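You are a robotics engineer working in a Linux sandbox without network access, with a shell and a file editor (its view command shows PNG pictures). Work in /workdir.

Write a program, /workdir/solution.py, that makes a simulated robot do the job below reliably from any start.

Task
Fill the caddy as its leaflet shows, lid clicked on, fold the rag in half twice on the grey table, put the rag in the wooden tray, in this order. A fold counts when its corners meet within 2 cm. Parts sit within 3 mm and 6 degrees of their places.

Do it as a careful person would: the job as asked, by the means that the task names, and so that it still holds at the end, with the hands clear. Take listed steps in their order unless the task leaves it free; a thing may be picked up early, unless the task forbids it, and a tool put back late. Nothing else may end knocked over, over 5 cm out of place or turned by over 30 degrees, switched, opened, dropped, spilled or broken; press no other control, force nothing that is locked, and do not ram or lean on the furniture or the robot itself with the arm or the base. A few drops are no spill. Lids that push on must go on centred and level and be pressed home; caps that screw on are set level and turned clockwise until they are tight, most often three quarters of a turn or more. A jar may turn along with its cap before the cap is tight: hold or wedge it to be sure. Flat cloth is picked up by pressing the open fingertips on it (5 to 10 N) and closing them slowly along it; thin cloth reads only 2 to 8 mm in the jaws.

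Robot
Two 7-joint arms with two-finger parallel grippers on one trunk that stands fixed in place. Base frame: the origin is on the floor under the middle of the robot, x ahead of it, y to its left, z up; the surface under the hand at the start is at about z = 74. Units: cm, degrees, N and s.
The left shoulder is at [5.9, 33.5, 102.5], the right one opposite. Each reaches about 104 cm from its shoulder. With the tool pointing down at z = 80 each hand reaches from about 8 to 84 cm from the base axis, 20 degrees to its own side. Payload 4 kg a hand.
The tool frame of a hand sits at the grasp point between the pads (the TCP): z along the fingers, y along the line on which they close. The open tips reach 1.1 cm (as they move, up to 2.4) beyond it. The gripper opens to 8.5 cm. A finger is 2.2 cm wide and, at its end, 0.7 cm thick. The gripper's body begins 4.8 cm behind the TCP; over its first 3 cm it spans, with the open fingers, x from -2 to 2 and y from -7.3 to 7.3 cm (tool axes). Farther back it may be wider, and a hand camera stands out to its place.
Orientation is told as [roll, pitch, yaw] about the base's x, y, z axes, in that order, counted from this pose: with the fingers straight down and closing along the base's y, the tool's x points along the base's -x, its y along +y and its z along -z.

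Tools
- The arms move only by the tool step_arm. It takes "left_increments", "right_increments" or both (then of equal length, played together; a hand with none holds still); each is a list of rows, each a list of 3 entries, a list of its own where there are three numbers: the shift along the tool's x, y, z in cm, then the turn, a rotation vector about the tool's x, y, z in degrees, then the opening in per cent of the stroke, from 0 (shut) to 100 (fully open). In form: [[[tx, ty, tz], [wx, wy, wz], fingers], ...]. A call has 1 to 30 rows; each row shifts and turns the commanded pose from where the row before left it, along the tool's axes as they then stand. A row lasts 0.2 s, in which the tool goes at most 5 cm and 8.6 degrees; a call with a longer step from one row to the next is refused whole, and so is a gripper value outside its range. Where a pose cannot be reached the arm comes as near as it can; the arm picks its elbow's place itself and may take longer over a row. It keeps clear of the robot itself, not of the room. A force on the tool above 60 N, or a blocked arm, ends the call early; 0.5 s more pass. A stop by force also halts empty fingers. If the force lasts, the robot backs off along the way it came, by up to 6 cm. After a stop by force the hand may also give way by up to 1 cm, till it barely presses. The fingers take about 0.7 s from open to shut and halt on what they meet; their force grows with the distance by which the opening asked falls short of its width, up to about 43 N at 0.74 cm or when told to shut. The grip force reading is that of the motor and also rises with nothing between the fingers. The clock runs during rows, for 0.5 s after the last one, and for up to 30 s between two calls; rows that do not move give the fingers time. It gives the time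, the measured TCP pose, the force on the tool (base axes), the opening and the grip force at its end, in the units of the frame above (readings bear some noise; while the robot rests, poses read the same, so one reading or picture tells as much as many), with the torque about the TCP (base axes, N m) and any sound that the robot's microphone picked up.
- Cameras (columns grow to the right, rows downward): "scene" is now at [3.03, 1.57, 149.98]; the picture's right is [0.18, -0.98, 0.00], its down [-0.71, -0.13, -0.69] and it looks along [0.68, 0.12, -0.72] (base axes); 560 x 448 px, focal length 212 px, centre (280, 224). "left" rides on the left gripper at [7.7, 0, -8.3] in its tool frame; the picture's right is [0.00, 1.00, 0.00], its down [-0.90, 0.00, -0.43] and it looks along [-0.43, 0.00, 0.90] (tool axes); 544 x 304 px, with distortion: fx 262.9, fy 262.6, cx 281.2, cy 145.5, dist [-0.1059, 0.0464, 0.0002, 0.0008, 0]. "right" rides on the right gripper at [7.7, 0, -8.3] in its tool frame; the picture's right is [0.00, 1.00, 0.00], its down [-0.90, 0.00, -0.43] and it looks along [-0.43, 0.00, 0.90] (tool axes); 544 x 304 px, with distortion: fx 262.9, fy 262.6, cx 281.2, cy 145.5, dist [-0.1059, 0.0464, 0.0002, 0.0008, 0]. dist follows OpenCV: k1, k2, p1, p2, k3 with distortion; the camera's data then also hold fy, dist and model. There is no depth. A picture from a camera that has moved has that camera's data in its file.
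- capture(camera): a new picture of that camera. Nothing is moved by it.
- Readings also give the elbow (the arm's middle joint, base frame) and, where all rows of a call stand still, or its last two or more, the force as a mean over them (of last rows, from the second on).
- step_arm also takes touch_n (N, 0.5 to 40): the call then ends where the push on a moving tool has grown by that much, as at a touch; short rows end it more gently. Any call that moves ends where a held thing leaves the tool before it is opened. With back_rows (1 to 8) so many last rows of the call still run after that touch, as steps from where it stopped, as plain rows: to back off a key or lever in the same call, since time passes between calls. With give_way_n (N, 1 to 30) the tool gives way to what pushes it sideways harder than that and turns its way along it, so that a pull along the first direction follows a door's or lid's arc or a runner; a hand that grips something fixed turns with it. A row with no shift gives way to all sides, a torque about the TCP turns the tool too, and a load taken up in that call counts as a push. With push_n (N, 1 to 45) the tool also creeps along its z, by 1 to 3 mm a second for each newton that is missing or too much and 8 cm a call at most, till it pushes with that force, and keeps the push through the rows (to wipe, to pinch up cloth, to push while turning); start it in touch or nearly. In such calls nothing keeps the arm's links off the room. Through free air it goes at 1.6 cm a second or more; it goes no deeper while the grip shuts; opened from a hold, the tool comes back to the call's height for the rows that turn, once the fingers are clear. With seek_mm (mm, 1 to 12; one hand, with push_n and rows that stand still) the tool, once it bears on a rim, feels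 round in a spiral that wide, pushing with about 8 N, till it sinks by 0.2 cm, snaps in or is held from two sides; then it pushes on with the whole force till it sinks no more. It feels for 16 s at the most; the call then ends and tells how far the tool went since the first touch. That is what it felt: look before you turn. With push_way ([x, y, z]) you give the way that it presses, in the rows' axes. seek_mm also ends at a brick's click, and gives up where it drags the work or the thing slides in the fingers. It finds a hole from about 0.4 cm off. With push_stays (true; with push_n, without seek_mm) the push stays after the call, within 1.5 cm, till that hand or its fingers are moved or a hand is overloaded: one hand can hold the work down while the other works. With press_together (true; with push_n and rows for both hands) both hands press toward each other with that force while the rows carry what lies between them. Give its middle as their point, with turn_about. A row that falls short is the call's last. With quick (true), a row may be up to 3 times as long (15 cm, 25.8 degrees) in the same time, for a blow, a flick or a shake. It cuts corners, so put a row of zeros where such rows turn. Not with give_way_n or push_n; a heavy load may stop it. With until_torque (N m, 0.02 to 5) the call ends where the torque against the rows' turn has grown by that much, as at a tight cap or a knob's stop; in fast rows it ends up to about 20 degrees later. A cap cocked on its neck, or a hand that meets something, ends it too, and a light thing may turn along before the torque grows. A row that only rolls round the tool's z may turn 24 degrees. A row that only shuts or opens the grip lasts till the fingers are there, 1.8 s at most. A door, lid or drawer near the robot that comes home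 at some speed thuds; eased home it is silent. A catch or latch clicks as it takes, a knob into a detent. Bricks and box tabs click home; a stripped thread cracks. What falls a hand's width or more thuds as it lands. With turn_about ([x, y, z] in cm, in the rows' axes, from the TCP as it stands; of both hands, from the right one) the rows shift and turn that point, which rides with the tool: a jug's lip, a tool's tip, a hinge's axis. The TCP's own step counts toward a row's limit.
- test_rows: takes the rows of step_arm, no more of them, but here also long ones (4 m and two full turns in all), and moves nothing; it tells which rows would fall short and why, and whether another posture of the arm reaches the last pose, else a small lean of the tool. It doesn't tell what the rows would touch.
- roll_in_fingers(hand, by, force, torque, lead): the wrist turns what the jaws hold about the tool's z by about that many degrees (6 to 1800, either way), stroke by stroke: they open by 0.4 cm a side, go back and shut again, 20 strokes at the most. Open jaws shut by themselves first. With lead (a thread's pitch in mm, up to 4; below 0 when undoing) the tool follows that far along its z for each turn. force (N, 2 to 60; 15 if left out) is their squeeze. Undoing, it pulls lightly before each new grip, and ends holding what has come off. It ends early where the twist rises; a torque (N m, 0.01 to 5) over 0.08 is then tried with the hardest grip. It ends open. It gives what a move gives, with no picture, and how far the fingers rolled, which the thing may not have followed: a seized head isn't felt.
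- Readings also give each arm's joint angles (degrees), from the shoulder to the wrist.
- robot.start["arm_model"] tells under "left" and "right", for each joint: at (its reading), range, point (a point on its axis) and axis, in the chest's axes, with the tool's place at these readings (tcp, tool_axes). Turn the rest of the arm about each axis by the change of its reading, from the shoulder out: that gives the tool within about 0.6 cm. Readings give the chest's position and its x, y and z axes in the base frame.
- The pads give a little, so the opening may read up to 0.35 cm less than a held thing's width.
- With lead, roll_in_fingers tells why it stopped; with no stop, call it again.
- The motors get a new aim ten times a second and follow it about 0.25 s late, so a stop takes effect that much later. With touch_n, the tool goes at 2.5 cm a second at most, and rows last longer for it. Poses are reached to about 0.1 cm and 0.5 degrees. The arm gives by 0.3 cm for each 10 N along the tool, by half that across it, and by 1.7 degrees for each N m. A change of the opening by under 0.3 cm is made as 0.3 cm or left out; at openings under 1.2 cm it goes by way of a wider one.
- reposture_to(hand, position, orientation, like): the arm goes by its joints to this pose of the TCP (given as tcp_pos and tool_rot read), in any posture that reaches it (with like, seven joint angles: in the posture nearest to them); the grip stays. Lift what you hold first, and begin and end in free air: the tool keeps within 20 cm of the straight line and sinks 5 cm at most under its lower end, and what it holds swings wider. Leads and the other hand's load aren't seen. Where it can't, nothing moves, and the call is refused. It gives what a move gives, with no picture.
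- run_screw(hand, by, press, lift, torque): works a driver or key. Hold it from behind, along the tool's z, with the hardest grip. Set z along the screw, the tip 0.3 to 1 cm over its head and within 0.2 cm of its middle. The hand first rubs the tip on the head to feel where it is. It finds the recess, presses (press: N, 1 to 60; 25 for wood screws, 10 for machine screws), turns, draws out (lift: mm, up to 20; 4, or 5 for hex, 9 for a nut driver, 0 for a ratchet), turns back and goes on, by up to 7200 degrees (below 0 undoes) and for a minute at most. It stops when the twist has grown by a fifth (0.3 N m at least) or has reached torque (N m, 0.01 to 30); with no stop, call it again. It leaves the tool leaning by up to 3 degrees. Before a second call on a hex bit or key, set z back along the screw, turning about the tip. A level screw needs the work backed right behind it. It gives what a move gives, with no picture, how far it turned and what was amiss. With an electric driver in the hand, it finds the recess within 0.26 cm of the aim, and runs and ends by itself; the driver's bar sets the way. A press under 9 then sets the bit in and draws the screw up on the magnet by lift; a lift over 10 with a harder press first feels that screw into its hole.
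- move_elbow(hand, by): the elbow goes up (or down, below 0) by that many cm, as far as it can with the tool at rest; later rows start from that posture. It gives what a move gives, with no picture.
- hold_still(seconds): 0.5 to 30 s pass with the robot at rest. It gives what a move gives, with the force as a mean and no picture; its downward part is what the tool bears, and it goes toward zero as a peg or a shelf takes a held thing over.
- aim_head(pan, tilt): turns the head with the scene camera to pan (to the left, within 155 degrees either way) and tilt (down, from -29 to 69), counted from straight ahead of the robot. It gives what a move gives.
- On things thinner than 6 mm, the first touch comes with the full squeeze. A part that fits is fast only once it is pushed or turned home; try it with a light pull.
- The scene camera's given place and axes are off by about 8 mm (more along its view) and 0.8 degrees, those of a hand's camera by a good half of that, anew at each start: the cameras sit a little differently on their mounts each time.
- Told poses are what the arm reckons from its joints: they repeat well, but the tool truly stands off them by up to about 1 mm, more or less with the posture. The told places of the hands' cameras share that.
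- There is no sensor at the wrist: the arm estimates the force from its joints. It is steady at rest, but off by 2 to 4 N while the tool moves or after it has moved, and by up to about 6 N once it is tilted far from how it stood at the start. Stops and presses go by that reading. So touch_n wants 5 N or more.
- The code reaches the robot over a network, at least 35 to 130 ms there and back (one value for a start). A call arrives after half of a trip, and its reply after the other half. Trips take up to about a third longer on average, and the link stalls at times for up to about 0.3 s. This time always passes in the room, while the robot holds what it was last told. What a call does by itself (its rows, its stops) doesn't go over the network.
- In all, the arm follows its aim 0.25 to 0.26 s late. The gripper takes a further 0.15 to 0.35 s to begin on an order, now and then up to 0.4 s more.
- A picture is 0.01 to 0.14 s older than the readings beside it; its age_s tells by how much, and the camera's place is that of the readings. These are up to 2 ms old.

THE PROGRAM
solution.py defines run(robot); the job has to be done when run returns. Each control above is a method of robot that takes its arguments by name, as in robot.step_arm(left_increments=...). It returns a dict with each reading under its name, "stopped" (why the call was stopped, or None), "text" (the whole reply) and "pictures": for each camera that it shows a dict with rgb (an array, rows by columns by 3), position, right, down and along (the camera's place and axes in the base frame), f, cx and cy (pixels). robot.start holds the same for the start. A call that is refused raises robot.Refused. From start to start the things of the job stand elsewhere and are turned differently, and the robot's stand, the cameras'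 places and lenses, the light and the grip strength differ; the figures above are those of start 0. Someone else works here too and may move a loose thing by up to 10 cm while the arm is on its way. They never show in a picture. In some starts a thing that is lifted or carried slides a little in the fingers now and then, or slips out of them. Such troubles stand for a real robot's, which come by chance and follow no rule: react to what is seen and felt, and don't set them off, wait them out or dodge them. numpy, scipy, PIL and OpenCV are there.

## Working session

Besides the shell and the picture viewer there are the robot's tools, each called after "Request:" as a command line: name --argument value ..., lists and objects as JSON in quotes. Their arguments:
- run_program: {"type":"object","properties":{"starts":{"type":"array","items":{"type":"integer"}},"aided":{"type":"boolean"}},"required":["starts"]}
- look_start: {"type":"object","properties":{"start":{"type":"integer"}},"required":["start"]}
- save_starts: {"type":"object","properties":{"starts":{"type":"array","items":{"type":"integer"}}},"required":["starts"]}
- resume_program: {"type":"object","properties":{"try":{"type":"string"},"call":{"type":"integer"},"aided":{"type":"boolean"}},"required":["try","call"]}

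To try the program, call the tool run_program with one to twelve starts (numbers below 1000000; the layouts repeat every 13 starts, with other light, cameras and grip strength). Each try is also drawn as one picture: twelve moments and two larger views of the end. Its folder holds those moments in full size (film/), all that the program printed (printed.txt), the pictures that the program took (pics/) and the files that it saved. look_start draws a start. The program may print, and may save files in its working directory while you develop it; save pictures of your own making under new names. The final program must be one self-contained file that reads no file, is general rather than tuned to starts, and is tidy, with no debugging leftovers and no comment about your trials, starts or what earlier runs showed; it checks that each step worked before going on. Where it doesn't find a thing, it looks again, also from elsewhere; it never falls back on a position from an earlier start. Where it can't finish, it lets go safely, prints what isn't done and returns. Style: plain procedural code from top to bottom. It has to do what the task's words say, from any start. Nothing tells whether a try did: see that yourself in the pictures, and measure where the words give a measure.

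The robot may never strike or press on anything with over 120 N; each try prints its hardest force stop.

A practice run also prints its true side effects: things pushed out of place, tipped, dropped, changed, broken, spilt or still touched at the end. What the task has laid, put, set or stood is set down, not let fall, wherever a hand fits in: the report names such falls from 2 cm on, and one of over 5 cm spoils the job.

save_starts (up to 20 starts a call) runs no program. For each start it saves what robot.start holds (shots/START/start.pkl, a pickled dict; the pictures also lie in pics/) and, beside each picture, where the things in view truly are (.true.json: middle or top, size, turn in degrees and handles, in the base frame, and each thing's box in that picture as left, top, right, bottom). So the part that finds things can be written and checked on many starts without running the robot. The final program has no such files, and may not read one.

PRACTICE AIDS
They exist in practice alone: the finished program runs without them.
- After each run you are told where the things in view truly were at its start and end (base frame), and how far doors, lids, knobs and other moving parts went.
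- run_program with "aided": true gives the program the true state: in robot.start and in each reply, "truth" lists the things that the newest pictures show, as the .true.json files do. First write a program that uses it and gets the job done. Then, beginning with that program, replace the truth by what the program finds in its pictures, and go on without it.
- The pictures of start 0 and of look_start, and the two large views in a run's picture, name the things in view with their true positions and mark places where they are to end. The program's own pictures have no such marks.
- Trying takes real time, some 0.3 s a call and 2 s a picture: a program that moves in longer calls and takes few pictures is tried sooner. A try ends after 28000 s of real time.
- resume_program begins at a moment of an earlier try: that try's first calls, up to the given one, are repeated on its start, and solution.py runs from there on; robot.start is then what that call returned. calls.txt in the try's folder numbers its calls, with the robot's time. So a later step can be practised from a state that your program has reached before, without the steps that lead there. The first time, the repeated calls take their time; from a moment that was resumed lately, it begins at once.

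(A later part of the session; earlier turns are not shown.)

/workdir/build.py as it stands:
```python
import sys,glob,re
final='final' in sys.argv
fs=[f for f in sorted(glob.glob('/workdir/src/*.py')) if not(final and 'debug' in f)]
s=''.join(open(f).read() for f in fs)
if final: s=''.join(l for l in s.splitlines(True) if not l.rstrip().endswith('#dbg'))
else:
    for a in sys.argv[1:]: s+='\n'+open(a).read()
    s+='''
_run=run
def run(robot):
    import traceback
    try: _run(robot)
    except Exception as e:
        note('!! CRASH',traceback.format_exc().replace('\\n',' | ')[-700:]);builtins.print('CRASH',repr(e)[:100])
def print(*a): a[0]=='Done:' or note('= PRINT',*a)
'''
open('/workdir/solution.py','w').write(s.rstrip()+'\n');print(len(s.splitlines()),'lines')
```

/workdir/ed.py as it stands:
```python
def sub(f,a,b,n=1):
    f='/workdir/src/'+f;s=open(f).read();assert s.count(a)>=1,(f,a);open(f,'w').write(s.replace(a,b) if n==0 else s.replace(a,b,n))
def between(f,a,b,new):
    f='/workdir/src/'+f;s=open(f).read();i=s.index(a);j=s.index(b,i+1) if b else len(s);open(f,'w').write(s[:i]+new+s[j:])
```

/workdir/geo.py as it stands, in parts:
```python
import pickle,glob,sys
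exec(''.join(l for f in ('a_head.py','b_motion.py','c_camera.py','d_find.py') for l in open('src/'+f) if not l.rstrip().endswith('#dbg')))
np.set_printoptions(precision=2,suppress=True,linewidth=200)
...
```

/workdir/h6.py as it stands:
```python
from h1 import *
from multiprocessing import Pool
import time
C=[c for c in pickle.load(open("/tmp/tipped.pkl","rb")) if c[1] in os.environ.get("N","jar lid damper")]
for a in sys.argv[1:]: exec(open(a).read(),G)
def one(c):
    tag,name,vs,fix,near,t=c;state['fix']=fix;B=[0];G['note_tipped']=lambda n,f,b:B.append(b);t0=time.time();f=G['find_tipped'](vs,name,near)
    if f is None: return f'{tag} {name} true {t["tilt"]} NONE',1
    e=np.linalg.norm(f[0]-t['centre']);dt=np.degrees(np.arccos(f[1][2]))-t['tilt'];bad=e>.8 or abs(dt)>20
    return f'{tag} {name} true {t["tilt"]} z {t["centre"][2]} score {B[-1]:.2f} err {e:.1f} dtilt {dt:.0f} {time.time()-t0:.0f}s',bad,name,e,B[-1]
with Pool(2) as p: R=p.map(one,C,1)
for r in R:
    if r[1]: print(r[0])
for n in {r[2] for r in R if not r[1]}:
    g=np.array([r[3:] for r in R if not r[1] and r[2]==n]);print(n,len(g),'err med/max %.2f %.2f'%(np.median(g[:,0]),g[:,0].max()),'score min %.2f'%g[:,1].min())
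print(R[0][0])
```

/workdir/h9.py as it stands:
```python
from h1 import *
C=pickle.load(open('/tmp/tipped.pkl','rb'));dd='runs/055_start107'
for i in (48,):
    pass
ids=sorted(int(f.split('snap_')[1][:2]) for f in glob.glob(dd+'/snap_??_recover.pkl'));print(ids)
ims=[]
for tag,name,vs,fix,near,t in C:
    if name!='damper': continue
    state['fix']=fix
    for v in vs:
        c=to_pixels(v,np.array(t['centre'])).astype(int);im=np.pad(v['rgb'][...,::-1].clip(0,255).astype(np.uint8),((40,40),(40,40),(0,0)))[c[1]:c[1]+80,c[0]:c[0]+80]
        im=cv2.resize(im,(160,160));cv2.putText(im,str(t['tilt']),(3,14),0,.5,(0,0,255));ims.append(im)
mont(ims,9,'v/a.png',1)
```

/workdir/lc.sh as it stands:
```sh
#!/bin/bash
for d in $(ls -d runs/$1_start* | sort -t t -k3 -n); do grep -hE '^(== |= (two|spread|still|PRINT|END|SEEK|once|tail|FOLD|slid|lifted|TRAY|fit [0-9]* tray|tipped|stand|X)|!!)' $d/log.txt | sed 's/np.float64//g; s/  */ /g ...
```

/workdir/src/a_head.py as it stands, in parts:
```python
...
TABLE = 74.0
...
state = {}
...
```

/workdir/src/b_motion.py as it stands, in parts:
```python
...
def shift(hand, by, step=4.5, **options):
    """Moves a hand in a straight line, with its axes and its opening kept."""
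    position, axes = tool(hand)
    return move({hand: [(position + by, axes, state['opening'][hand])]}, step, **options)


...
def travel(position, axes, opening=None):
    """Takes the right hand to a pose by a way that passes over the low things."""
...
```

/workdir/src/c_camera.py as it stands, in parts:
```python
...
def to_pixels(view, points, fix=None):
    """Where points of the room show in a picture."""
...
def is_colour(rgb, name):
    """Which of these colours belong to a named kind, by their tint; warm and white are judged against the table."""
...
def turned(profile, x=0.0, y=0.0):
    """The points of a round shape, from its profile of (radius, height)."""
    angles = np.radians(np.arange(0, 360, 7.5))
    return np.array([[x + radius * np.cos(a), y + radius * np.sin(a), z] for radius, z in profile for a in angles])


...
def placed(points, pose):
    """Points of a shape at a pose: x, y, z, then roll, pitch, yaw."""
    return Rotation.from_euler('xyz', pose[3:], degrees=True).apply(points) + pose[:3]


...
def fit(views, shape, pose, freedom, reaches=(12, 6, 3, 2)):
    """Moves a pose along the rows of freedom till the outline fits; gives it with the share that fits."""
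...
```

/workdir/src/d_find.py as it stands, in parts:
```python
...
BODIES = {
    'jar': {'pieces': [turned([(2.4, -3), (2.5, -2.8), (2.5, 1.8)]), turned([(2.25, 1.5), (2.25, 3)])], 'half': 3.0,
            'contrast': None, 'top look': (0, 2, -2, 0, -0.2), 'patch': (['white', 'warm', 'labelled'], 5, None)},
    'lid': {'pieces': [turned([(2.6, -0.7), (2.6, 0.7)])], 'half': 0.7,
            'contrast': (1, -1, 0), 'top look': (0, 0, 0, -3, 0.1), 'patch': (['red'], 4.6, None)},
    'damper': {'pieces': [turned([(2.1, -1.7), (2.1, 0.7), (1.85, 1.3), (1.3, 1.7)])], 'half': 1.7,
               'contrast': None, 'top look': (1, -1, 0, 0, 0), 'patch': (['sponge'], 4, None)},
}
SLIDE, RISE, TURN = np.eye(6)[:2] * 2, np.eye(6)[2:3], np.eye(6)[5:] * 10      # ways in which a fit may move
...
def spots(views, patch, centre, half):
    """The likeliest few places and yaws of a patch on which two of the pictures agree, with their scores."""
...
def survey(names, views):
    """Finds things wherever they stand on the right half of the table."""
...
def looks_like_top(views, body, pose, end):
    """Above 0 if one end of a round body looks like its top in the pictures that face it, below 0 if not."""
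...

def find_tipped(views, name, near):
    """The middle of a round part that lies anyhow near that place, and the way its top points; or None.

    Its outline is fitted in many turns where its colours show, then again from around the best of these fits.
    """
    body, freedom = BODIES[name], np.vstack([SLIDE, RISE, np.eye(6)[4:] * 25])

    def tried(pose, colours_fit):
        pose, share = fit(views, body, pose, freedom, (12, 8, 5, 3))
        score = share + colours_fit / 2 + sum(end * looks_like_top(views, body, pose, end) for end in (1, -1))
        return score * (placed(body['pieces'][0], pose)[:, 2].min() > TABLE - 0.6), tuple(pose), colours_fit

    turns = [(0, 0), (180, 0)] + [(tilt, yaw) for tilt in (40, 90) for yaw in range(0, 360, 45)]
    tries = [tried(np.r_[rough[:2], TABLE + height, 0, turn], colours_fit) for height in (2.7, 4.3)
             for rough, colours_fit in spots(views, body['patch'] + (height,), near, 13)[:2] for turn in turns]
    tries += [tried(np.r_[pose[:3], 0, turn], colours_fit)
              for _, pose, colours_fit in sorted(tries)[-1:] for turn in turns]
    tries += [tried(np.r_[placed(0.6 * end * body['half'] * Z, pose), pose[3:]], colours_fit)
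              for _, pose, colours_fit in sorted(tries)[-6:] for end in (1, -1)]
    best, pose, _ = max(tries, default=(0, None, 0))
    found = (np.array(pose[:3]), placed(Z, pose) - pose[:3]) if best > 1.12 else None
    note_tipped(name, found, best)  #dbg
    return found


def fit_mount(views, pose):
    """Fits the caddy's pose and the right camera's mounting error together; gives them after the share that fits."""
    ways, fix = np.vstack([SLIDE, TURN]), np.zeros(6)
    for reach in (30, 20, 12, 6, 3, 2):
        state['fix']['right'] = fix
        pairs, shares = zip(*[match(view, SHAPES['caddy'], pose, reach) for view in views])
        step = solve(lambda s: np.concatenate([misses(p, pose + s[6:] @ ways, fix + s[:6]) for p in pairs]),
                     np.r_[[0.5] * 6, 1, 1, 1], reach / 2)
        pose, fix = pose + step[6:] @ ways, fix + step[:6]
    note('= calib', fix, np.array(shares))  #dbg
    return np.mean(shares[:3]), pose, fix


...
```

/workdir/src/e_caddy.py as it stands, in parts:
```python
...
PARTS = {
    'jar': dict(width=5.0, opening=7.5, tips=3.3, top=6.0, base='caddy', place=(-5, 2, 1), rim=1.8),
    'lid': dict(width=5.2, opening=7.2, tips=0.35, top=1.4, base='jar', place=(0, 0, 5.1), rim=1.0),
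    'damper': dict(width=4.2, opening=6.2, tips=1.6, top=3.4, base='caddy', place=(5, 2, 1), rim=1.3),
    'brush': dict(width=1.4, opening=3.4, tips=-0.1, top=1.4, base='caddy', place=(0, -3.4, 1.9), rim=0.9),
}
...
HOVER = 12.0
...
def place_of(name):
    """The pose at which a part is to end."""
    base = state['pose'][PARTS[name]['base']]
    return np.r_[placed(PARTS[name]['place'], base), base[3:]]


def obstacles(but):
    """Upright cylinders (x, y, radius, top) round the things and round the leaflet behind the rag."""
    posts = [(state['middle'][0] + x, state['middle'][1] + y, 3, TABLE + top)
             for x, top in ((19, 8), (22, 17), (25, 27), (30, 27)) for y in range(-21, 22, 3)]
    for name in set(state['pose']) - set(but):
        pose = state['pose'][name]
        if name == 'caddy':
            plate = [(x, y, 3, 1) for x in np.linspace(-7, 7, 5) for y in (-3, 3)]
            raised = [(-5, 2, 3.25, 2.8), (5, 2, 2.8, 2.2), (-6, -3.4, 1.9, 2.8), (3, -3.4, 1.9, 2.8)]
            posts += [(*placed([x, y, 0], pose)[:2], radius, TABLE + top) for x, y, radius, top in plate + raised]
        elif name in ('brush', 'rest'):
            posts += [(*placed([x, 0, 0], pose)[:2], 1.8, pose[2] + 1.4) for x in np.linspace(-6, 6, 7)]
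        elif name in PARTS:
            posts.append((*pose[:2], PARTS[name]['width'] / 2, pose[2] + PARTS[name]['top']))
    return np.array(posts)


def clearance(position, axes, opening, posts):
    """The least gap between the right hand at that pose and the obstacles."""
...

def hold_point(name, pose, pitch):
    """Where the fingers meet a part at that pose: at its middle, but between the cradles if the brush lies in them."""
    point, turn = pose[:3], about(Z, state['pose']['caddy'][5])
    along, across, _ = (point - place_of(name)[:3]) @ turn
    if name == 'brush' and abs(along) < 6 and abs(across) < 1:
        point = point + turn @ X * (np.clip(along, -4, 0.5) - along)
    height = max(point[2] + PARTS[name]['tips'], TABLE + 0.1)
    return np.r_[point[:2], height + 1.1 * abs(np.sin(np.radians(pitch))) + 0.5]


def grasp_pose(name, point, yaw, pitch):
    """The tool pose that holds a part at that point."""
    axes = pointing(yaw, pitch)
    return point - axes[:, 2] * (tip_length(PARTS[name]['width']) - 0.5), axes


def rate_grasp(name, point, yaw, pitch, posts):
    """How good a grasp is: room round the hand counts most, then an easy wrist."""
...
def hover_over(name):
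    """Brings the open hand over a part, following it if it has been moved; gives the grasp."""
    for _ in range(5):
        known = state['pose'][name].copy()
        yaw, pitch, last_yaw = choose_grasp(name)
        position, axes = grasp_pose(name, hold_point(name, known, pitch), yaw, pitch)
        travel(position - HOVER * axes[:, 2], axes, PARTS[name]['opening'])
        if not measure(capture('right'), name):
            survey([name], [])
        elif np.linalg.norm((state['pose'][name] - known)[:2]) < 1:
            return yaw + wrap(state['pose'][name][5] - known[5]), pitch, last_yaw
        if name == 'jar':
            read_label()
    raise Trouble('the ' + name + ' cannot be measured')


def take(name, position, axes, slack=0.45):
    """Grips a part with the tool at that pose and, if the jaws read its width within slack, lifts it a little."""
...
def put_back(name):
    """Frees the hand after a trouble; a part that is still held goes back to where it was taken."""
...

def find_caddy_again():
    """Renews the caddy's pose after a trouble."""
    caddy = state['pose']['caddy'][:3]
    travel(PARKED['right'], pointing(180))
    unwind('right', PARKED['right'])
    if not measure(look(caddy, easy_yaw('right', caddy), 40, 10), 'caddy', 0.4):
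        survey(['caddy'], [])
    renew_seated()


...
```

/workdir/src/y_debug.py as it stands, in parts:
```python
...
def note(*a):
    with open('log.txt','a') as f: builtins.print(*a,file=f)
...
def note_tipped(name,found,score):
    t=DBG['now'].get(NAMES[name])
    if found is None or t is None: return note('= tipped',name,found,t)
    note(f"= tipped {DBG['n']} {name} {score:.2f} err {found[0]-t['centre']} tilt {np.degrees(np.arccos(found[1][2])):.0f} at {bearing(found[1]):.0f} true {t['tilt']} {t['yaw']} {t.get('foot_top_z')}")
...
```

Request:
run_program --starts '[56,63,208,211,213,220]' --aided true

```text
start 56: the program ran to its end; ended at 530 s after 290 calls; force stops 0; side effects: none; picture: runs/057_start56/film.png
truly, at the start (base frame, cm): paste caddy middle [37.7, -38.2, 75.4], turned 91.0 degrees; paste jar middle [52.9, -26.2, 77.0], turned 166.0 degrees; sponge damper middle [58.3, -37.6, 75.7], turned -145.0 degrees; round brush middle [50.0, -41.5, 75.9], turned -89.0 degrees; jar lid middle [68.3, -46.8, 74.7], turned -25.0 degrees; rag middle [51.4, -1.0, 74.1], its own corners [[34.8, 16.9, 74.1], [37.0, -19.3, 74.1], [67.1, -18.3, 74.1], [64.8, 17.8, 74.3]], 100% lying open; grey table top [60.3, -4.0, 74.0], turned -90.0 degrees; wooden tray top [49.3, 31.5, 74.5], turned -90.0 degrees; brush rest middle [49.8, -40.0, 74.9], turned -89.0 degrees; leaflet middle [78.1, 3.1, 87.3], turned -92.0 degrees; wooden tray middle [49.3, 31.5, 75.5], turned -90.0 degrees
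truly, at the end (base frame, cm): paste caddy middle [37.8, -38.3, 75.4], turned 92.0 degrees; paste jar middle [35.9, -43.5, 78.0], turned 93.0 degrees; sponge damper middle [35.7, -33.4, 76.7], turned 178.0 degrees; round brush middle [41.2, -38.1, 76.6], turned 92.0 degrees; jar lid middle [35.9, -43.5, 80.8], turned -33.0 degrees; rag middle [51.4, -1.0, 74.1], its own corners [[34.8, 16.9, 74.1], [37.0, -19.3, 74.1], [67.1, -18.3, 74.1], [64.8, 17.8, 74.3]], 100% lying open; grey table top [60.3, -4.0, 74.0], turned -90.0 degrees; wooden tray top [49.3, 31.5, 74.5], turned -90.0 degrees; brush rest middle [49.8, -40.0, 74.9], turned -89.0 degrees; wooden tray middle [49.3, 31.5, 75.5], turned -90.0 degrees

start 63: the program ran to its end; ended at 435 s after 237 calls; force stops 0; side effects: none; picture: runs/057_start63/film.png
truly, at the start (base frame, cm): paste caddy middle [36.8, -35.0, 75.4], turned 83.0 degrees; paste jar middle [55.7, -26.0, 77.0], turned 168.0 degrees; sponge damper middle [61.2, -40.3, 75.7], turned -16.0 degrees; round brush middle [51.5, -38.7, 75.9], turned -89.0 degrees; jar lid middle [64.6, -29.1, 74.7], turned -86.0 degrees; rag middle [45.3, -2.2, 74.1], its own corners [[29.1, 16.0, 74.1], [30.6, -20.2, 74.1], [60.6, -19.8, 74.1], [59.1, 16.3, 74.3]], 100% lying open; grey table top [55.3, -4.0, 74.0], turned -90.0 degrees; wooden tray top [44.3, 31.5, 74.5], turned -90.0 degrees; brush rest middle [51.3, -37.2, 74.9], turned -89.0 degrees; leaflet middle [72.6, 8.0, 87.3], turned -89.0 degrees; wooden tray middle [44.3, 31.5, 75.5], turned -90.0 degrees
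truly, at the end (base frame, cm): paste caddy middle [36.9, -35.0, 75.4], turned 83.0 degrees; paste jar middle [34.3, -39.7, 78.0], turned 85.0 degrees; sponge damper middle [35.5, -29.8, 76.7], turned 63.0 degrees; round brush middle [40.1, -35.4, 76.6], turned 83.0 degrees; jar lid middle [34.3, -39.7, 80.8], turned 1.0 degrees; rag middle [45.3, -2.2, 74.1], its own corners [[29.1, 16.0, 74.1], [30.6, -20.2, 74.1], [60.6, -19.8, 74.1], [59.1, 16.3, 74.3]], 100% lying open; grey table top [55.3, -4.0, 74.0], turned -90.0 degrees; wooden tray top [44.3, 31.5, 74.5], turned -90.0 degrees; brush rest middle [51.3, -37.2, 74.9], turned -89.0 degrees; wooden tray middle [44.3, 31.5, 75.5], turned -90.0 degrees

start 208: the program ran to its end; ended at 932 s after 430 calls; force stops 0; side effects: none; picture: runs/057_start208/film.png
truly, at the start (base frame, cm): paste caddy middle [49.2, -24.7, 75.4], turned -88.0 degrees; paste jar middle [71.3, -11.2, 77.0], turned 64.0 degrees; sponge damper middle [70.8, -19.3, 75.7], turned -79.0 degrees; round brush middle [60.2, -26.8, 75.9], turned -76.0 degrees; jar lid middle [80.4, -25.3, 74.7], turned -108.0 degrees; rag middle [59.5, 10.2, 74.1], its own corners [[44.0, 29.0, 74.1], [44.1, -7.2, 74.1], [74.1, -8.0, 74.1], [74.0, 28.2, 74.3]], 100% lying open; grey table top [70.3, 11.0, 74.0], turned -90.0 degrees; wooden tray top [59.3, 46.5, 74.5], turned -90.0 degrees; brush rest middle [59.7, -25.4, 74.9], turned -76.0 degrees; wooden tray middle [59.3, 46.5, 75.5], turned -90.0 degrees
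truly, at the end (base frame, cm): paste caddy middle [49.3, -24.7, 75.4], turned -88.0 degrees; paste jar middle [51.2, -19.6, 78.0], turned -88.0 degrees; sponge damper middle [51.5, -29.6, 76.7], turned -141.0 degrees; round brush middle [45.9, -24.8, 76.6], turned -88.0 degrees; jar lid middle [51.2, -19.6, 80.8], turned 3.0 degrees; rag middle [59.5, 10.2, 74.1], its own corners [[44.0, 29.0, 74.1], [44.1, -7.2, 74.1], [74.1, -8.0, 74.1], [74.0, 28.2, 74.3]], 100% lying open; grey table top [70.3, 11.0, 74.0], turned -90.0 degrees; wooden tray top [59.3, 46.5, 74.5], turned -90.0 degrees; brush rest middle [59.8, -25.4, 74.9], turned -83.0 degrees

start 211: the program ran to its end; ended at 693 s after 405 calls; force stops 1, the hardest at 60 N; side effects: none; picture: runs/057_start211/film.png
truly, at the start (base frame, cm): paste caddy middle [45.9, -30.1, 75.4], turned -63.0 degrees; paste jar middle [67.7, -31.6, 77.0], turned 69.0 degrees; sponge damper middle [80.6, -36.9, 75.7], turned -163.0 degrees; round brush middle [60.0, -30.7, 75.9], turned -80.0 degrees; jar lid middle [69.1, -44.3, 74.7], turned 120.0 degrees; rag middle [56.0, 3.4, 74.1], its own corners [[40.9, 22.5, 74.1], [40.2, -13.7, 74.1], [70.2, -15.1, 74.1], [70.9, 21.1, 74.3]], 100% lying open; grey table top [65.3, 1.0, 74.0], turned -90.0 degrees; wooden tray top [54.3, 36.5, 74.5], turned -90.0 degrees; brush rest middle [59.6, -29.3, 74.9], turned -80.0 degrees; wooden tray middle [54.3, 36.5, 75.5], turned -90.0 degrees; leaflet middle [83.9, 7.4, 87.3], turned -91.0 degrees
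truly, at the end (base frame, cm): paste caddy middle [51.1, -27.6, 75.4], turned -83.0 degrees; paste jar middle [52.5, -22.4, 78.0], turned -82.0 degrees; sponge damper middle [53.7, -32.3, 76.7], turned 151.0 degrees; round brush middle [47.0, -22.9, 76.5], turned -83.0 degrees; jar lid middle [52.5, -22.4, 80.8], turned 10.0 degrees; rag middle [56.0, 3.4, 74.1], its own corners [[40.9, 22.5, 74.1], [40.2, -13.7, 74.1], [70.2, -15.1, 74.1], [70.9, 21.1, 74.3]], 100% lying open; grey table top [65.3, 1.0, 74.0], turned -90.0 degrees; wooden tray top [54.3, 36.5, 74.5], turned -90.0 degrees; brush rest middle [59.6, -29.3, 74.9], turned -80.0 degrees; wooden tray middle [54.3, 36.5, 75.5], turned -90.0 degrees

start 213: the program ran to its end; ended at 567 s after 356 calls; force stops 0; side effects: none; picture: runs/057_start213/film.png
truly, at the start (base frame, cm): paste caddy middle [40.8, -48.3, 75.4], turned -2.0 degrees; paste jar middle [63.2, -32.7, 77.0], turned -65.0 degrees; sponge damper middle [71.5, -43.0, 75.7], turned 75.0 degrees; round brush middle [56.3, -37.5, 75.9], turned -87.0 degrees; jar lid middle [55.1, -50.5, 74.7], turned -12.0 degrees; rag middle [49.8, -7.5, 74.1], its own corners [[31.1, 8.1, 74.1], [37.9, -27.4, 74.1], [67.5, -22.7, 74.1], [60.8, 12.9, 74.3]], 100% lying open; grey table top [60.3, -4.0, 74.0], turned -90.0 degrees; wooden tray top [49.3, 31.5, 74.5], turned -90.0 degrees; brush rest middle [56.0, -36.0, 74.9], turned -87.0 degrees; wooden tray middle [49.3, 31.5, 75.5], turned -90.0 degrees; leaflet middle [78.2, 7.6, 87.3], turned -88.0 degrees
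truly, at the end (base frame, cm): paste caddy middle [40.9, -41.9, 75.4], turned -26.0 degrees; paste jar middle [37.3, -37.9, 78.0], turned -25.0 degrees; sponge damper middle [46.2, -42.3, 76.7], turned 2.0 degrees; round brush middle [34.3, -42.4, 76.6], turned -24.0 degrees; jar lid middle [37.3, -37.9, 80.8], turned 0.0 degrees; rag middle [49.8, -7.5, 74.1], its own corners [[31.1, 8.1, 74.1], [37.9, -27.4, 74.1], [67.5, -22.7, 74.1], [60.8, 12.9, 74.3]], 100% lying open; grey table top [60.3, -4.0, 74.0], turned -90.0 degrees; wooden tray top [49.3, 31.5, 74.5], turned -90.0 degrees; brush rest middle [56.0, -36.0, 74.9], turned -87.0 degrees; wooden tray middle [49.3, 31.5, 75.5], turned -90.0 degrees

start 220: the program ran to its end; ended at 1505 s after 649 calls; force stops 0; side effects: none; picture: runs/057_start220/film.png
truly, at the start (base frame, cm): paste caddy middle [45.8, -38.8, 75.4], turned -86.0 degrees; paste jar middle [48.4, -21.0, 77.0], turned 62.0 degrees; sponge damper middle [70.3, -26.4, 75.7], turned 23.0 degrees; round brush middle [59.5, -31.5, 75.9], turned -124.0 degrees; jar lid middle [83.8, -26.3, 74.7], turned 64.0 degrees; rag middle [55.8, 4.6, 74.1], its own corners [[40.7, 23.7, 74.1], [40.0, -12.5, 74.1], [70.0, -13.9, 74.1], [70.7, 22.3, 74.3]], 100% lying open; grey table top [65.3, 1.0, 74.0], turned -90.0 degrees; wooden tray top [54.3, 36.5, 74.5], turned -90.0 degrees; brush rest middle [60.2, -30.2, 74.9], turned -124.0 degrees; wooden tray middle [54.3, 36.5, 75.5], turned -90.0 degrees
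truly, at the end (base frame, cm): paste caddy middle [45.9, -38.8, 75.4], turned -86.0 degrees; paste jar middle [47.6, -33.6, 78.0], turned -84.0 degrees; sponge damper middle [48.1, -43.6, 76.7], turned -153.0 degrees; round brush middle [42.5, -39.1, 76.6], turned -86.0 degrees; jar lid middle [47.6, -33.6, 80.8], turned -84.0 degrees; rag middle [55.8, 4.6, 74.1], its own corners [[40.7, 23.7, 74.1], [40.0, -12.5, 74.1], [70.0, -13.9, 74.1], [70.7, 22.3, 74.3]], 100% lying open; grey table top [65.3, 1.0, 74.0], turned -90.0 degrees; wooden tray top [54.3, 36.5, 74.5], turned -90.0 degrees; brush rest middle [60.3, -30.2, 74.9], turned -124.0 degrees; wooden tray middle [54.3, 36.5, 75.5], turned -90.0 degrees
```

```bash
cd /workdir && ./lc.sh 057 110 | grep -E '==|PRINT|END|!!|tipped' | grep -vE 'enough|test drop|CRASH' | awk '/== start/{p=($3>200)} p' | uniq -c | cut -c6-; for s in 211 213; do grep -E '= (fit [0-9]+ brush|plan brush)' runs/057_start$s/log.txt | tail -9 | cut -c1-90; done
```

```text
 1 == start 208
 1 = PRINT drop at [49.72 -24.2 83.82]
 1 = tipped 13 jar 1.14 err [0.64 0.48 -0.72] tilt 96 at 57 true 112 144.0 [74.0, 82.3]
 1 = tipped 16 jar 1.55 err [0.18 -0.07 -0.03] tilt 180 at 15 true 180 -1.0 [74.0, 80.0]
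 1 = tipped 19 jar 1.50 err [0.2 -0. -0.06] tilt 91 at -62 true 90 26.0 [74.0, 79.0]
 1 = PRINT drop at [60.58 -23.46 80.93]
 1 = tipped 34 lid 1.50 err [0.2 -0.03 0.09] tilt 178 at -153 true 180 -22.0 [74.0, 75.4]
 1 = tipped 37 lid 1.58 err [0.24 -0.02 -0.03] tilt 91 at -64 true 90 26.0 [72.9, 80.3]
 1 = PRINT drop at [47.16 -25.93 86.44]
 1 = tipped 48 damper 1.23 err [-0.1 -0.18 2.51] tilt 112 at -168 true 180 91.0 [75.0, 78.4]
 1 = PRINT Trying again: the jaws missed the damper
 1 = tipped 52 damper 1.24 err [-0.15 -0.17 2.58] tilt 113 at -169 true 180 91.0 [75.0, 78.4]
 1 = PRINT Trying again: the jaws missed the damper
 1 = tipped 56 damper 1.23 err [0.21 -0.15 2.16] tilt 158 at 94 true 180 91.0 [75.0, 78.4]
 1 !! t=671.5 | r [47.1 -23.31 80.86] [0.0 -7.8 -114.1] F[-1.0 0.3 -0.7] w2.69 J[12 37 -8 104 15 45 36] stopped i
 1 = PRINT Trying again: the jaws missed the damper
 1 = tipped 60 damper 1.24 err [0.14 -0.16 2.03] tilt 151 at 83 true 180 89.0 [75.0, 78.4]
 1 = PRINT Trying again: the jaws missed the damper
 1 = tipped 64 damper 1.19 err [0.23 -0.09 2.17] tilt 173 at -124 true 180 89.0 [75.0, 78.4]
 1 = tipped 67 damper 1.63 err [0.15 -0.05 -0.07] tilt 90 at -62 true 90 -153.0 [73.3, 78.9]
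 1 = PRINT drop at [56.18 -24.65 84.91]
 1 = END jar [-0.03 0.08 -0. ] 0.0 lid [-5.03 2.08 1. ] damper [-0.03 0.03 -0. ] brush [-0.02 -0. -0. ] 0.0
 1 == start 211
 1 = PRINT drop at [50.97 -21.42 83.52]
 1 !! t=125.4 | r [43.62 -23.83 83.57] [0.0 0.2 -169.3] F[0.4 0.3 -0.7] w3.53 J[13 28 -1 115 1 37 -4] stopped in 
 1 = PRINT Trying again: stopped in row 6 (right hand): the held thing left the tool; the commanded pose is now t
 1 = tipped 20 jar 1.46 err [0.01 0.09 0.08] tilt 90 at 32 true 90 -59.0 [73.3, 79.7]
 1 = PRINT drop at [50.86 -32.41 82.89]
 1 = tipped 35 lid 1.45 err [0.01 0.06 -0. ] tilt 0 at 138 true 0 130.0 [76.0, 77.4]
 1 !! t=393.3 | r [71.63 -35.24 82.32] [0.1 13.7 173.0] F[0.2 0.1 0.3] w3.12 J[1 50 5 74 -4 43 -3] stopped in row
 1 = PRINT Trying again: stopped in row 6 (right hand): the held thing left the tool; the commanded pose is now t
 1 = PRINT drop at [40.44 -26.43 84.86]
 2 = PRINT Trying again: the fingers met something beside the brush
 1 !! t=543.9 | r [43.13 -26.5 83.21] [-0.1 -0.3 111.3] F[-1.4 0.9 3.7] w3.41 J[15 28 8 117 -7 36 -71] stopped in
 1 = PRINT Trying again: stopped in row 2 (right hand): the force on the tool passed its limit at 60 N (the readi
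 5 = PRINT Trying again: the fingers met something beside the brush
 1 !! GAVE UP the brush is not in its place
 1 = PRINT Stopped: the brush is not in its place. Not done: filling the caddy, the first fold, the second fold, 
 1 == start 213
 1 = PRINT drop at [49.12 -36.7 87.95]
 1 = PRINT drop at [42.79 -47.23 82.77]
 1 = tipped 25 lid 1.49 err [0.03 0.07 0.11] tilt 6 at 157 true 13 -37.0 [74.8, 77.7]
 1 = PRINT drop at [52.57 -43.94 81.98]
 1 = PRINT drop at [35.02 -51.4 84.91]
 8 = PRINT Trying again: the fingers met something beside the brush
 1 !! GAVE UP the brush is not in its place
 1 = PRINT Stopped: the brush is not in its place. Not done: filling the caddy, the first fold, the second fold, 
 1 == start 220
 1 = PRINT drop at [45.15 -26.89 83.63]
 1 = tipped 13 jar 1.31 err [-0.04 0.12 0.01] tilt 91 at 94 true 90 3.0 [73.4, 79.6]
 1 = PRINT drop at [55.62 -31.43 80.83]
 1 = tipped 28 lid 1.45 err [0.01 0.09 0.12] tilt 17 at 134 true 15 171.0 [73.8, 76.9]
 1 = PRINT drop at [59.13 -31.91 82.1 ]
 1 = tipped 39 damper 1.42 err [-0.06 0.12 -0.19] tilt 178 at -174 true 180 59.0 [74.0, 77.4]
 1 = tipped 42 damper 1.28 err [-0.26 0.29 -0.75] tilt 169 at 172 true 90 -136.0 [73.2, 79.0]
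 1 = tipped 45 damper 1.26 err [-0.17 -0.17 0.2 ] tilt 43 at -112 true 139 76.0 [73.4, 79.0]
 1 = tipped 48 damper 1.42 err [0.03 0.05 -0.2 ] tilt 180 at -29 true 180 144.0 [74.0, 77.4]
 1 = tipped 51 damper 1.37 err [-0.26 0.31 -0.71] tilt 168 at 147 true 90 44.0 [73.3, 79.0]
 1 = PRINT Trying again: the damper does not stand
 1 = tipped 55 damper 1.41 err [-0.01 0.07 -0.2 ] tilt 180 at -17 true 180 -103.0 [74.0, 77.4]
 1 = tipped 58 damper 1.34 err [-0.28 0.35 -0.71] tilt 167 at 156 true 90 -135.0 [73.3, 79.0]
 1 = tipped 61 damper 1.42 err [0.05 0.05 -0.19] tilt 179 at -10 true 180 13.0 [74.0, 77.4]
 1 = tipped 64 damper 1.30 err [-0.32 0.28 -0.76] tilt 169 at 173 true 90 44.0 [73.8, 78.4]
 1 = tipped 67 damper 1.39 err [0.01 0.14 -0.2 ] tilt 180 at -20 true 180 137.0 [74.0, 77.4]
 1 = PRINT Trying again: the damper does not stand
 1 = tipped 71 damper 1.39 err [-0.24 0.38 -0.69] tilt 168 at 145 true 90 45.0 [73.2, 79.0]
 1 = tipped 74 damper 1.40 err [-0.04 0.04 -0.21] tilt 180 at -9 true 180 -102.0 [74.0, 77.4]
 1 = tipped 77 damper 1.36 err [-0.29 0.33 -0.71] tilt 168 at 157 true 90 -135.0 [73.3, 78.9]
 1 = tipped 80 damper 1.39 err [0.03 0.11 -0.18] tilt 180 at 170 true 180 11.0 [74.0, 77.4]
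 1 = tipped 83 damper 1.36 err [-0.26 0.31 -0.7 ] tilt 169 at 143 true 90 -135.0 [74.0, 78.2]
 1 !! t=1210.3 | r [53.51 -21.04 85.36] [0.0 -0.1 158.6] F[1.5 1.7 -0.2] w2.91 J[48 48 60 95 -45 64 3] stopped in
 1 = PRINT Trying again: stopped in row 25 (right hand): the held thing left the tool; the commanded pose is now 
 1 = tipped 87 damper 1.60 err [-0.08 0.13 -0.05] tilt 90 at -166 true 90 105.0 [73.2, 79.1]
 1 = tipped 90 damper 1.50 err [-0.19 0.27 -0.4 ] tilt 97 at -112 true 90 168.0 [73.3, 78.9]
 1 = tipped 93 damper 1.51 err [-0.04 0.11 -0.34] tilt 84 at -90 true 90 176.0 [73.1, 79.0]
 1 = PRINT drop at [52.1 -37.36 84.9 ]
 1 !! t=1456.5 | r [42.51 -39.29 85.22] [-0.1 -8.2 93.8] F[-0.3 0.7 1.3] w0.48 J[-5 26 16 115 -21 44 -51] stopped
 1 = PRINT Trying again: stopped in row 3 (right hand): the held thing left the tool; the commanded pose is now t
 1 = END jar [-0.07 0.06 -0. ] 2.0 lid [-5.07 2.06 1. ] damper [-0.06 -0.14 -0. ] brush [0.06 -0.01 -0. ] 0.0
= fit 73 brush search 0.82 err [0.1  0.01 0.  ] -0.6
= plan brush [ -0.76 105.37   0.   105.51]
= fit 74 brush  0.91 err [-0.09 -0.1   0.  ] -0.5
= fit 77 brush search 0.74 err [ 0.02 -0.07  0.1 ] 1.6
= plan brush [ -0.68 104.61   0.   103.08]
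= fit 78 brush  0.70 err [0.13 0.01 0.1 ] -0.0
= fit 81 brush search 0.77 err [ 0.03 -0.05  0.1 ] 0.7
= plan brush [ -0.71 101.69   0.   100.71]
= fit 82 brush  0.70 err [ 0.09 -0.03  0.1 ] -0.6
= fit 63 brush search 0.80 err [-0.05 -0.11  0.  ] 0.8
= plan brush [ -0.25 166.78   0.   164.26]
= fit 64 brush  0.92 err [-0.07 -0.04  0.  ] -0.1
= fit 67 brush search 0.76 err [-0.08 -0.04  0.  ] 0.4
= plan brush [ -0.29 164.38   0.   161.83]
= fit 68 brush  0.92 err [ 0.03 -0.01  0.  ] -0.5
= fit 71 brush search 0.79 err [-0.05 -0.09  0.  ] 0.3
= plan brush [ -0.29 159.25   0.   156.86]
= fit 72 brush  0.92 err [-0.08 -0.01  0.  ] -0.6
```

```bash
cd /workdir && python3 h5.py | cut -c1-10; sed -i "s/if name!='damper': continue/if name!='damper' or '057' not in tag: continue/; s/-40,40/X/" h9.py; python3 h9.py
```

```text
98 [('jar'
[12, 13, 14, 15, 16, 17, 22, 23, 24, 29, 30, 31, 45, 46, 47, 50, 51, 52, 54, 55, 56, 57, 58, 59]
```

View /workdir/v/a.png

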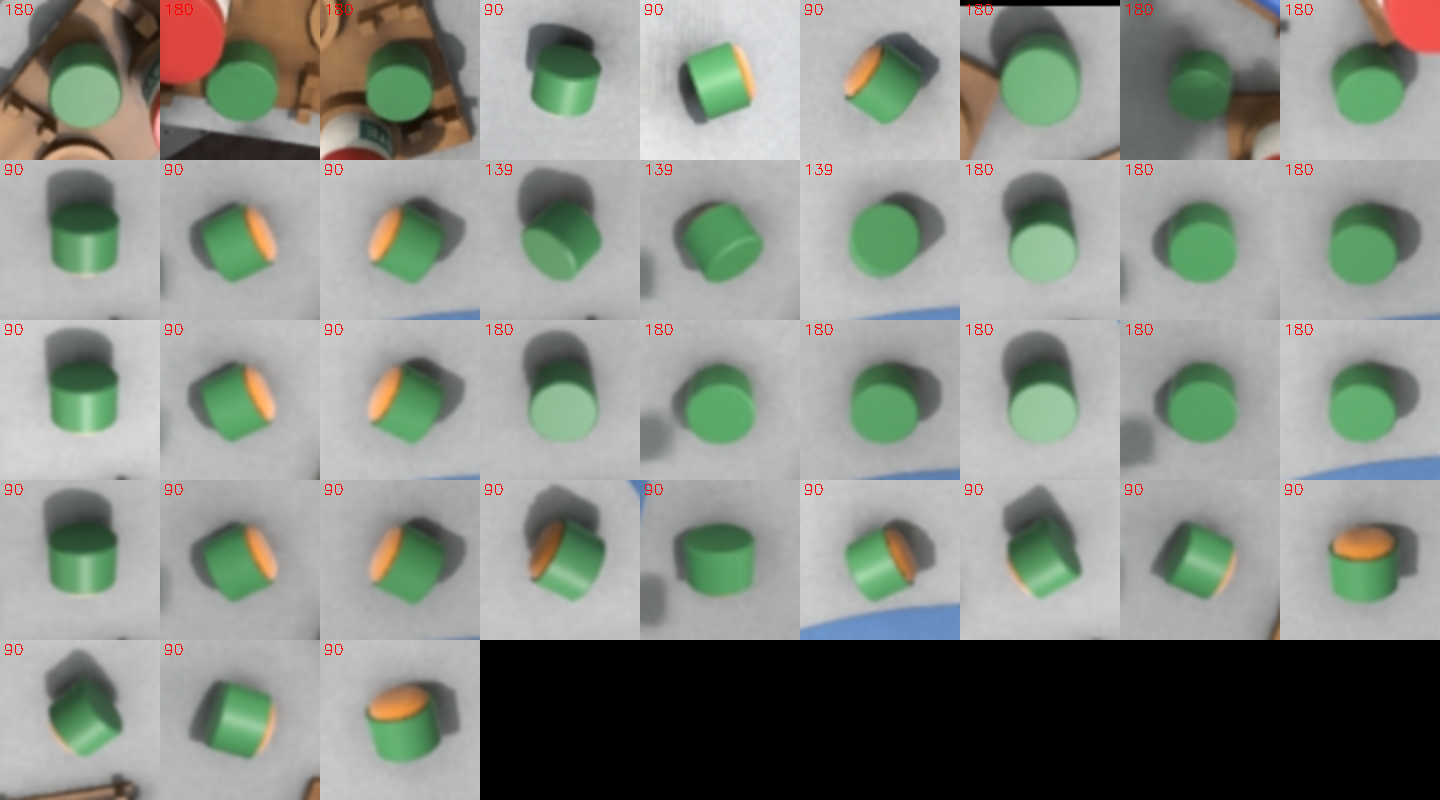

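```bash
cd /workdir && python3 - <<'E'
from ed import *
between('d_find.py','def find_tipped','def fit_mount','''def overlap(view, masks, body, pose):
    """How well a body's silhouette agrees with the best of these colour masks of a picture, from 0 to 1."""
    pixels = np.clip(to_pixels(view, placed(np.vstack(body['pieces']), pose)), -999, 999).round().astype(np.int32)
    inside = cv2.fillConvexPoly(np.zeros(masks[0].shape, np.uint8), cv2.convexHull(pixels), 1)
    around = cv2.dilate(inside, np.ones((15, 15)))
    return max((mask & inside).sum() / ((mask & around | inside).sum() + 1) for mask in masks)


def find_tipped(views, name, near):
    """The middle of a round part that lies anyhow near that place, and the way its top points; or None.

    Its outline is fitted in many turns where its colours show, then again from around the best of these fits.
    """
    body, freedom = BODIES[name], np.vstack([SLIDE, RISE, np.eye(6)[4:] * 25])
    masks = [[is_colour(view['rgb'], colour) for colour in body['patch'][0]] for view in views]

    def tried(middle, turn):
        pose, share = fit(views, body, np.r_[middle, turn], freedom, (12, 8, 5, 3))
        score = share + np.mean([overlap(*pair, body, pose) for pair in zip(views, masks)])
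        score += sum(end * looks_like_top(views, body, pose, end) for end in (1, -1))
        return score * (placed(body['pieces'][0], pose)[:, 2].min() > TABLE - 0.6), tuple(pose)

    turns = [(0, 0, 0), (0, 180, 0)] + [(0, tilt, yaw) for tilt in (40, 90) for yaw in range(0, 360, 45)]
    tries = [tried(rough[:3] + height * Z, turn) for height in (2.3, 4.3)
             for rough, _ in spots(views, body['patch'] + (height,), near, 13)[:2] for turn in turns]
    tries += [tried(pose[:3], turn) for _, pose in sorted(tries)[-1:] for turn in turns]
    tries += [tried(placed(0.6 * end * body['half'] * Z, pose), pose[3:])
              for _, pose in sorted(tries)[-6:] for end in (1, -1)]
    best, pose = max(tries, default=(0, None))
    found = (np.array(pose[:3]), placed(Z, pose) - pose[:3]) if best > 1.12 else None
    note_tipped(name, found, best)  #dbg
    return found


''')
sub('d_find.py',"(['sponge'], 4, None)","(['sponge', 'green'], 4, None)")
E
python3 build.py; time N=damper timeout 570 python3 h6.py
```

```text
1583 lines
057_start208:48 damper true 180 z 76.7 score 1.61 err 0.6 dtilt -179 9s
057_start220:42 damper true 90 z 76.1 score 1.69 err 0.8 dtilt 75 9s
057_start220:45 damper true 139 z 76.2 score 1.72 err 0.3 dtilt -97 8s
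057_start220:51 damper true 90 z 76.1 score 1.69 err 0.8 dtilt 78 8s
057_start220:83 damper true 90 z 76.1 score 1.69 err 0.8 dtilt 78 7s
damper 23 err med/max 0.17 0.52 score min 1.65
034_start66:44 damper true 0 z 75.7 score 1.65 err 0.1 dtilt 7 9s
real	2m1.372s
user	3m54.668s
sys	0m0.764s
```

```bash
cd /workdir && cat > vD.py <<'E'
BODIES['damper'].update(pieces=[turned([(2.1,-1.7),(2.1,0.7)])],contrast=(-1,1,0))
E
cat > vE.py <<'E'
BODIES['damper'].update(contrast=(-1,1.5,-0.5))
E
time N=damper timeout 280 python3 h6.py vD.py;  N=damper timeout 280 python3 h6.py vE.py
```

```text
damper 28 err med/max 0.27 0.76 score min 1.36
034_start66:44 damper true 0 z 75.7 score 1.36 err 0.8 dtilt 6 8s
057_start220:45 damper true 139 z 76.2 score 1.75 err 0.3 dtilt -93 8s
damper 27 err med/max 0.31 0.60 score min 1.44
034_start66:44 damper true 0 z 75.7 score 1.54 err 0.6 dtilt 3 7s
real	1m41.870s
user	3m18.161s
sys	0m0.837s
```

```bash
cd /workdir && python3 - <<'E'
from ed import *
between('d_find.py',"    'damper': {'pieces': [turned([(2.1, -1.7)","SLIDE, RISE","""    'damper': {'pieces': [turned([(2.1, -1.7), (2.1, 1.1)])], 'half': 1.7,
               'contrast': (-1, 1, 0), 'top look': (1, -1, 0, 0, 0), 'patch': (['sponge', 'green'], 4, None)},
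}
""")
E
python3 build.py; N=damper python3 h6.py; N=lid python3 h6.py; (N=jar python3 h6.py > /tmp/jar.txt 2>&1 &)
```

```text
1583 lines
057_start220:45 damper true 139 z 76.2 score 1.79 err 0.4 dtilt -99 8s
damper 27 err med/max 0.19 0.37 score min 1.47
034_start66:44 damper true 0 z 75.7 score 1.47 err 0.4 dtilt 1 7s
lid 22 err med/max 0.18 0.52 score min 1.75
034_start70:23 lid true 0 z 74.7 score 1.98 err 0.2 dtilt 14 7s
```

```bash
cd /workdir && python3 - <<'E'
from ed import *
between('e_caddy.py','def hold_point','def grasp_pose','''def hold_point(name, pose, pitch):
    """Where the fingers meet a part that stands at that pose."""
    return np.r_[pose[:2], max(pose[2] + PARTS[name]['tips'], TABLE + 0.1) + 1.1 * abs(np.sin(np.radians(pitch))) + 0.5]


''')
sub('e_caddy.py',"""            raised = [(-5, 2, 3.25, 2.8), (5, 2, 2.8, 2.2), (-6, -3.4, 1.9, 2.8), (3, -3.4, 1.9, 2.8)]
            posts += [(*placed([x, y, 0], pose)[:2], radius, TABLE + top) for x, y, radius, top in plate + raised]
""","""            raised = [(-5, 2, 3.25, 2.8), (5, 2, 2.8, 2.2)]
            raised += [(x, y, 0.6, 2.8) for x in (-6, 3) for y in np.linspace(-5, -1.8, 5)]
            posts += [(*placed([x, y, 0], pose)[:2], radius, TABLE + top) for x, y, radius, top in plate + raised]
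""")
sub('e_caddy.py','''def find_caddy_again''','''def recover_brush():
    """Finds the brush again after a trouble; from the caddy it goes back to its rest, gripped where there is room."""
    survey(['brush'], [])
    pose, rest, posts = state['pose']['brush'], state['pose']['rest'], obstacles(['brush'])
    if pose[2] < place_of('brush')[2] - 0.3 or np.linalg.norm((pose - place_of('brush'))[:2]) < 0.6:
        return

    def grip(where, along, turn, pitch):
        return 'brush', hold_point('brush', placed(along * X, where), pitch), where[5] + turn, pitch

    def rate(choice):
        room = min(clearance(*grasp_pose(*grip(pose, *choice)), PARTS['brush']['opening'], posts), 0.5)
        return 8 * room + sum(rate_grasp(*grip(where, *choice), posts) for where in (pose, rest)) - abs(choice[0]) / 10

    choice = max(((along, turn, pitch) for along in np.arange(-6.5, 4.1, 0.5) for turn in (0, 180)
                  for pitch in (0, 8, -8, 14, -14, 20, -20)), key=rate)
    note('= stand brush', np.array(choice), rate(choice), pose - place_of('brush'))  #dbg
    position, axes = grasp_pose(*grip(pose, *choice))
    travel(position - HOVER * axes[:, 2], axes, PARTS['brush']['opening'])
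    take('brush', position, axes)
    shift('right', 2 * Z, step=1)
    state['taken'] = grasp_pose(*grip(rest, *choice))
    put_back('brush')
    survey(['brush'], [])


def find_caddy_again''')
sub('e_caddy.py',"""                else:
                    survey([name], [])
""","""                else:
                    recover_brush()
""")
E
python3 build.py; sleep 420; cat /tmp/jar.txt
```

```text
1605 lines
107a jar true 48 z 78.9 score 1.85 err 0.9 dtilt 12 17s
057_start208:13 jar true 112 z 78.2 score 1.51 err 1.1 dtilt -15 17s
jar 46 err med/max 0.14 0.33 score min 1.64
107a jar true 48 z 78.9 score 1.85 err 0.9 dtilt 12 17s
```

```bash
cd /workdir && python3 - <<'E'
from ed import *
sub('d_find.py',"if best > 1.12 else","if best > 1.3 else")
E
python3 build.py x9.py && python3 mock2.py 0 2>&1 | tail -2 | cut -c1-200
```

```text
1632 lines
= PRINT Stopped: enough. Not done: the first fold, the second fold, putting the rag in the tray
mock ok 0 307.8 ['jar', 'lid', 'damper', 'brush']
```

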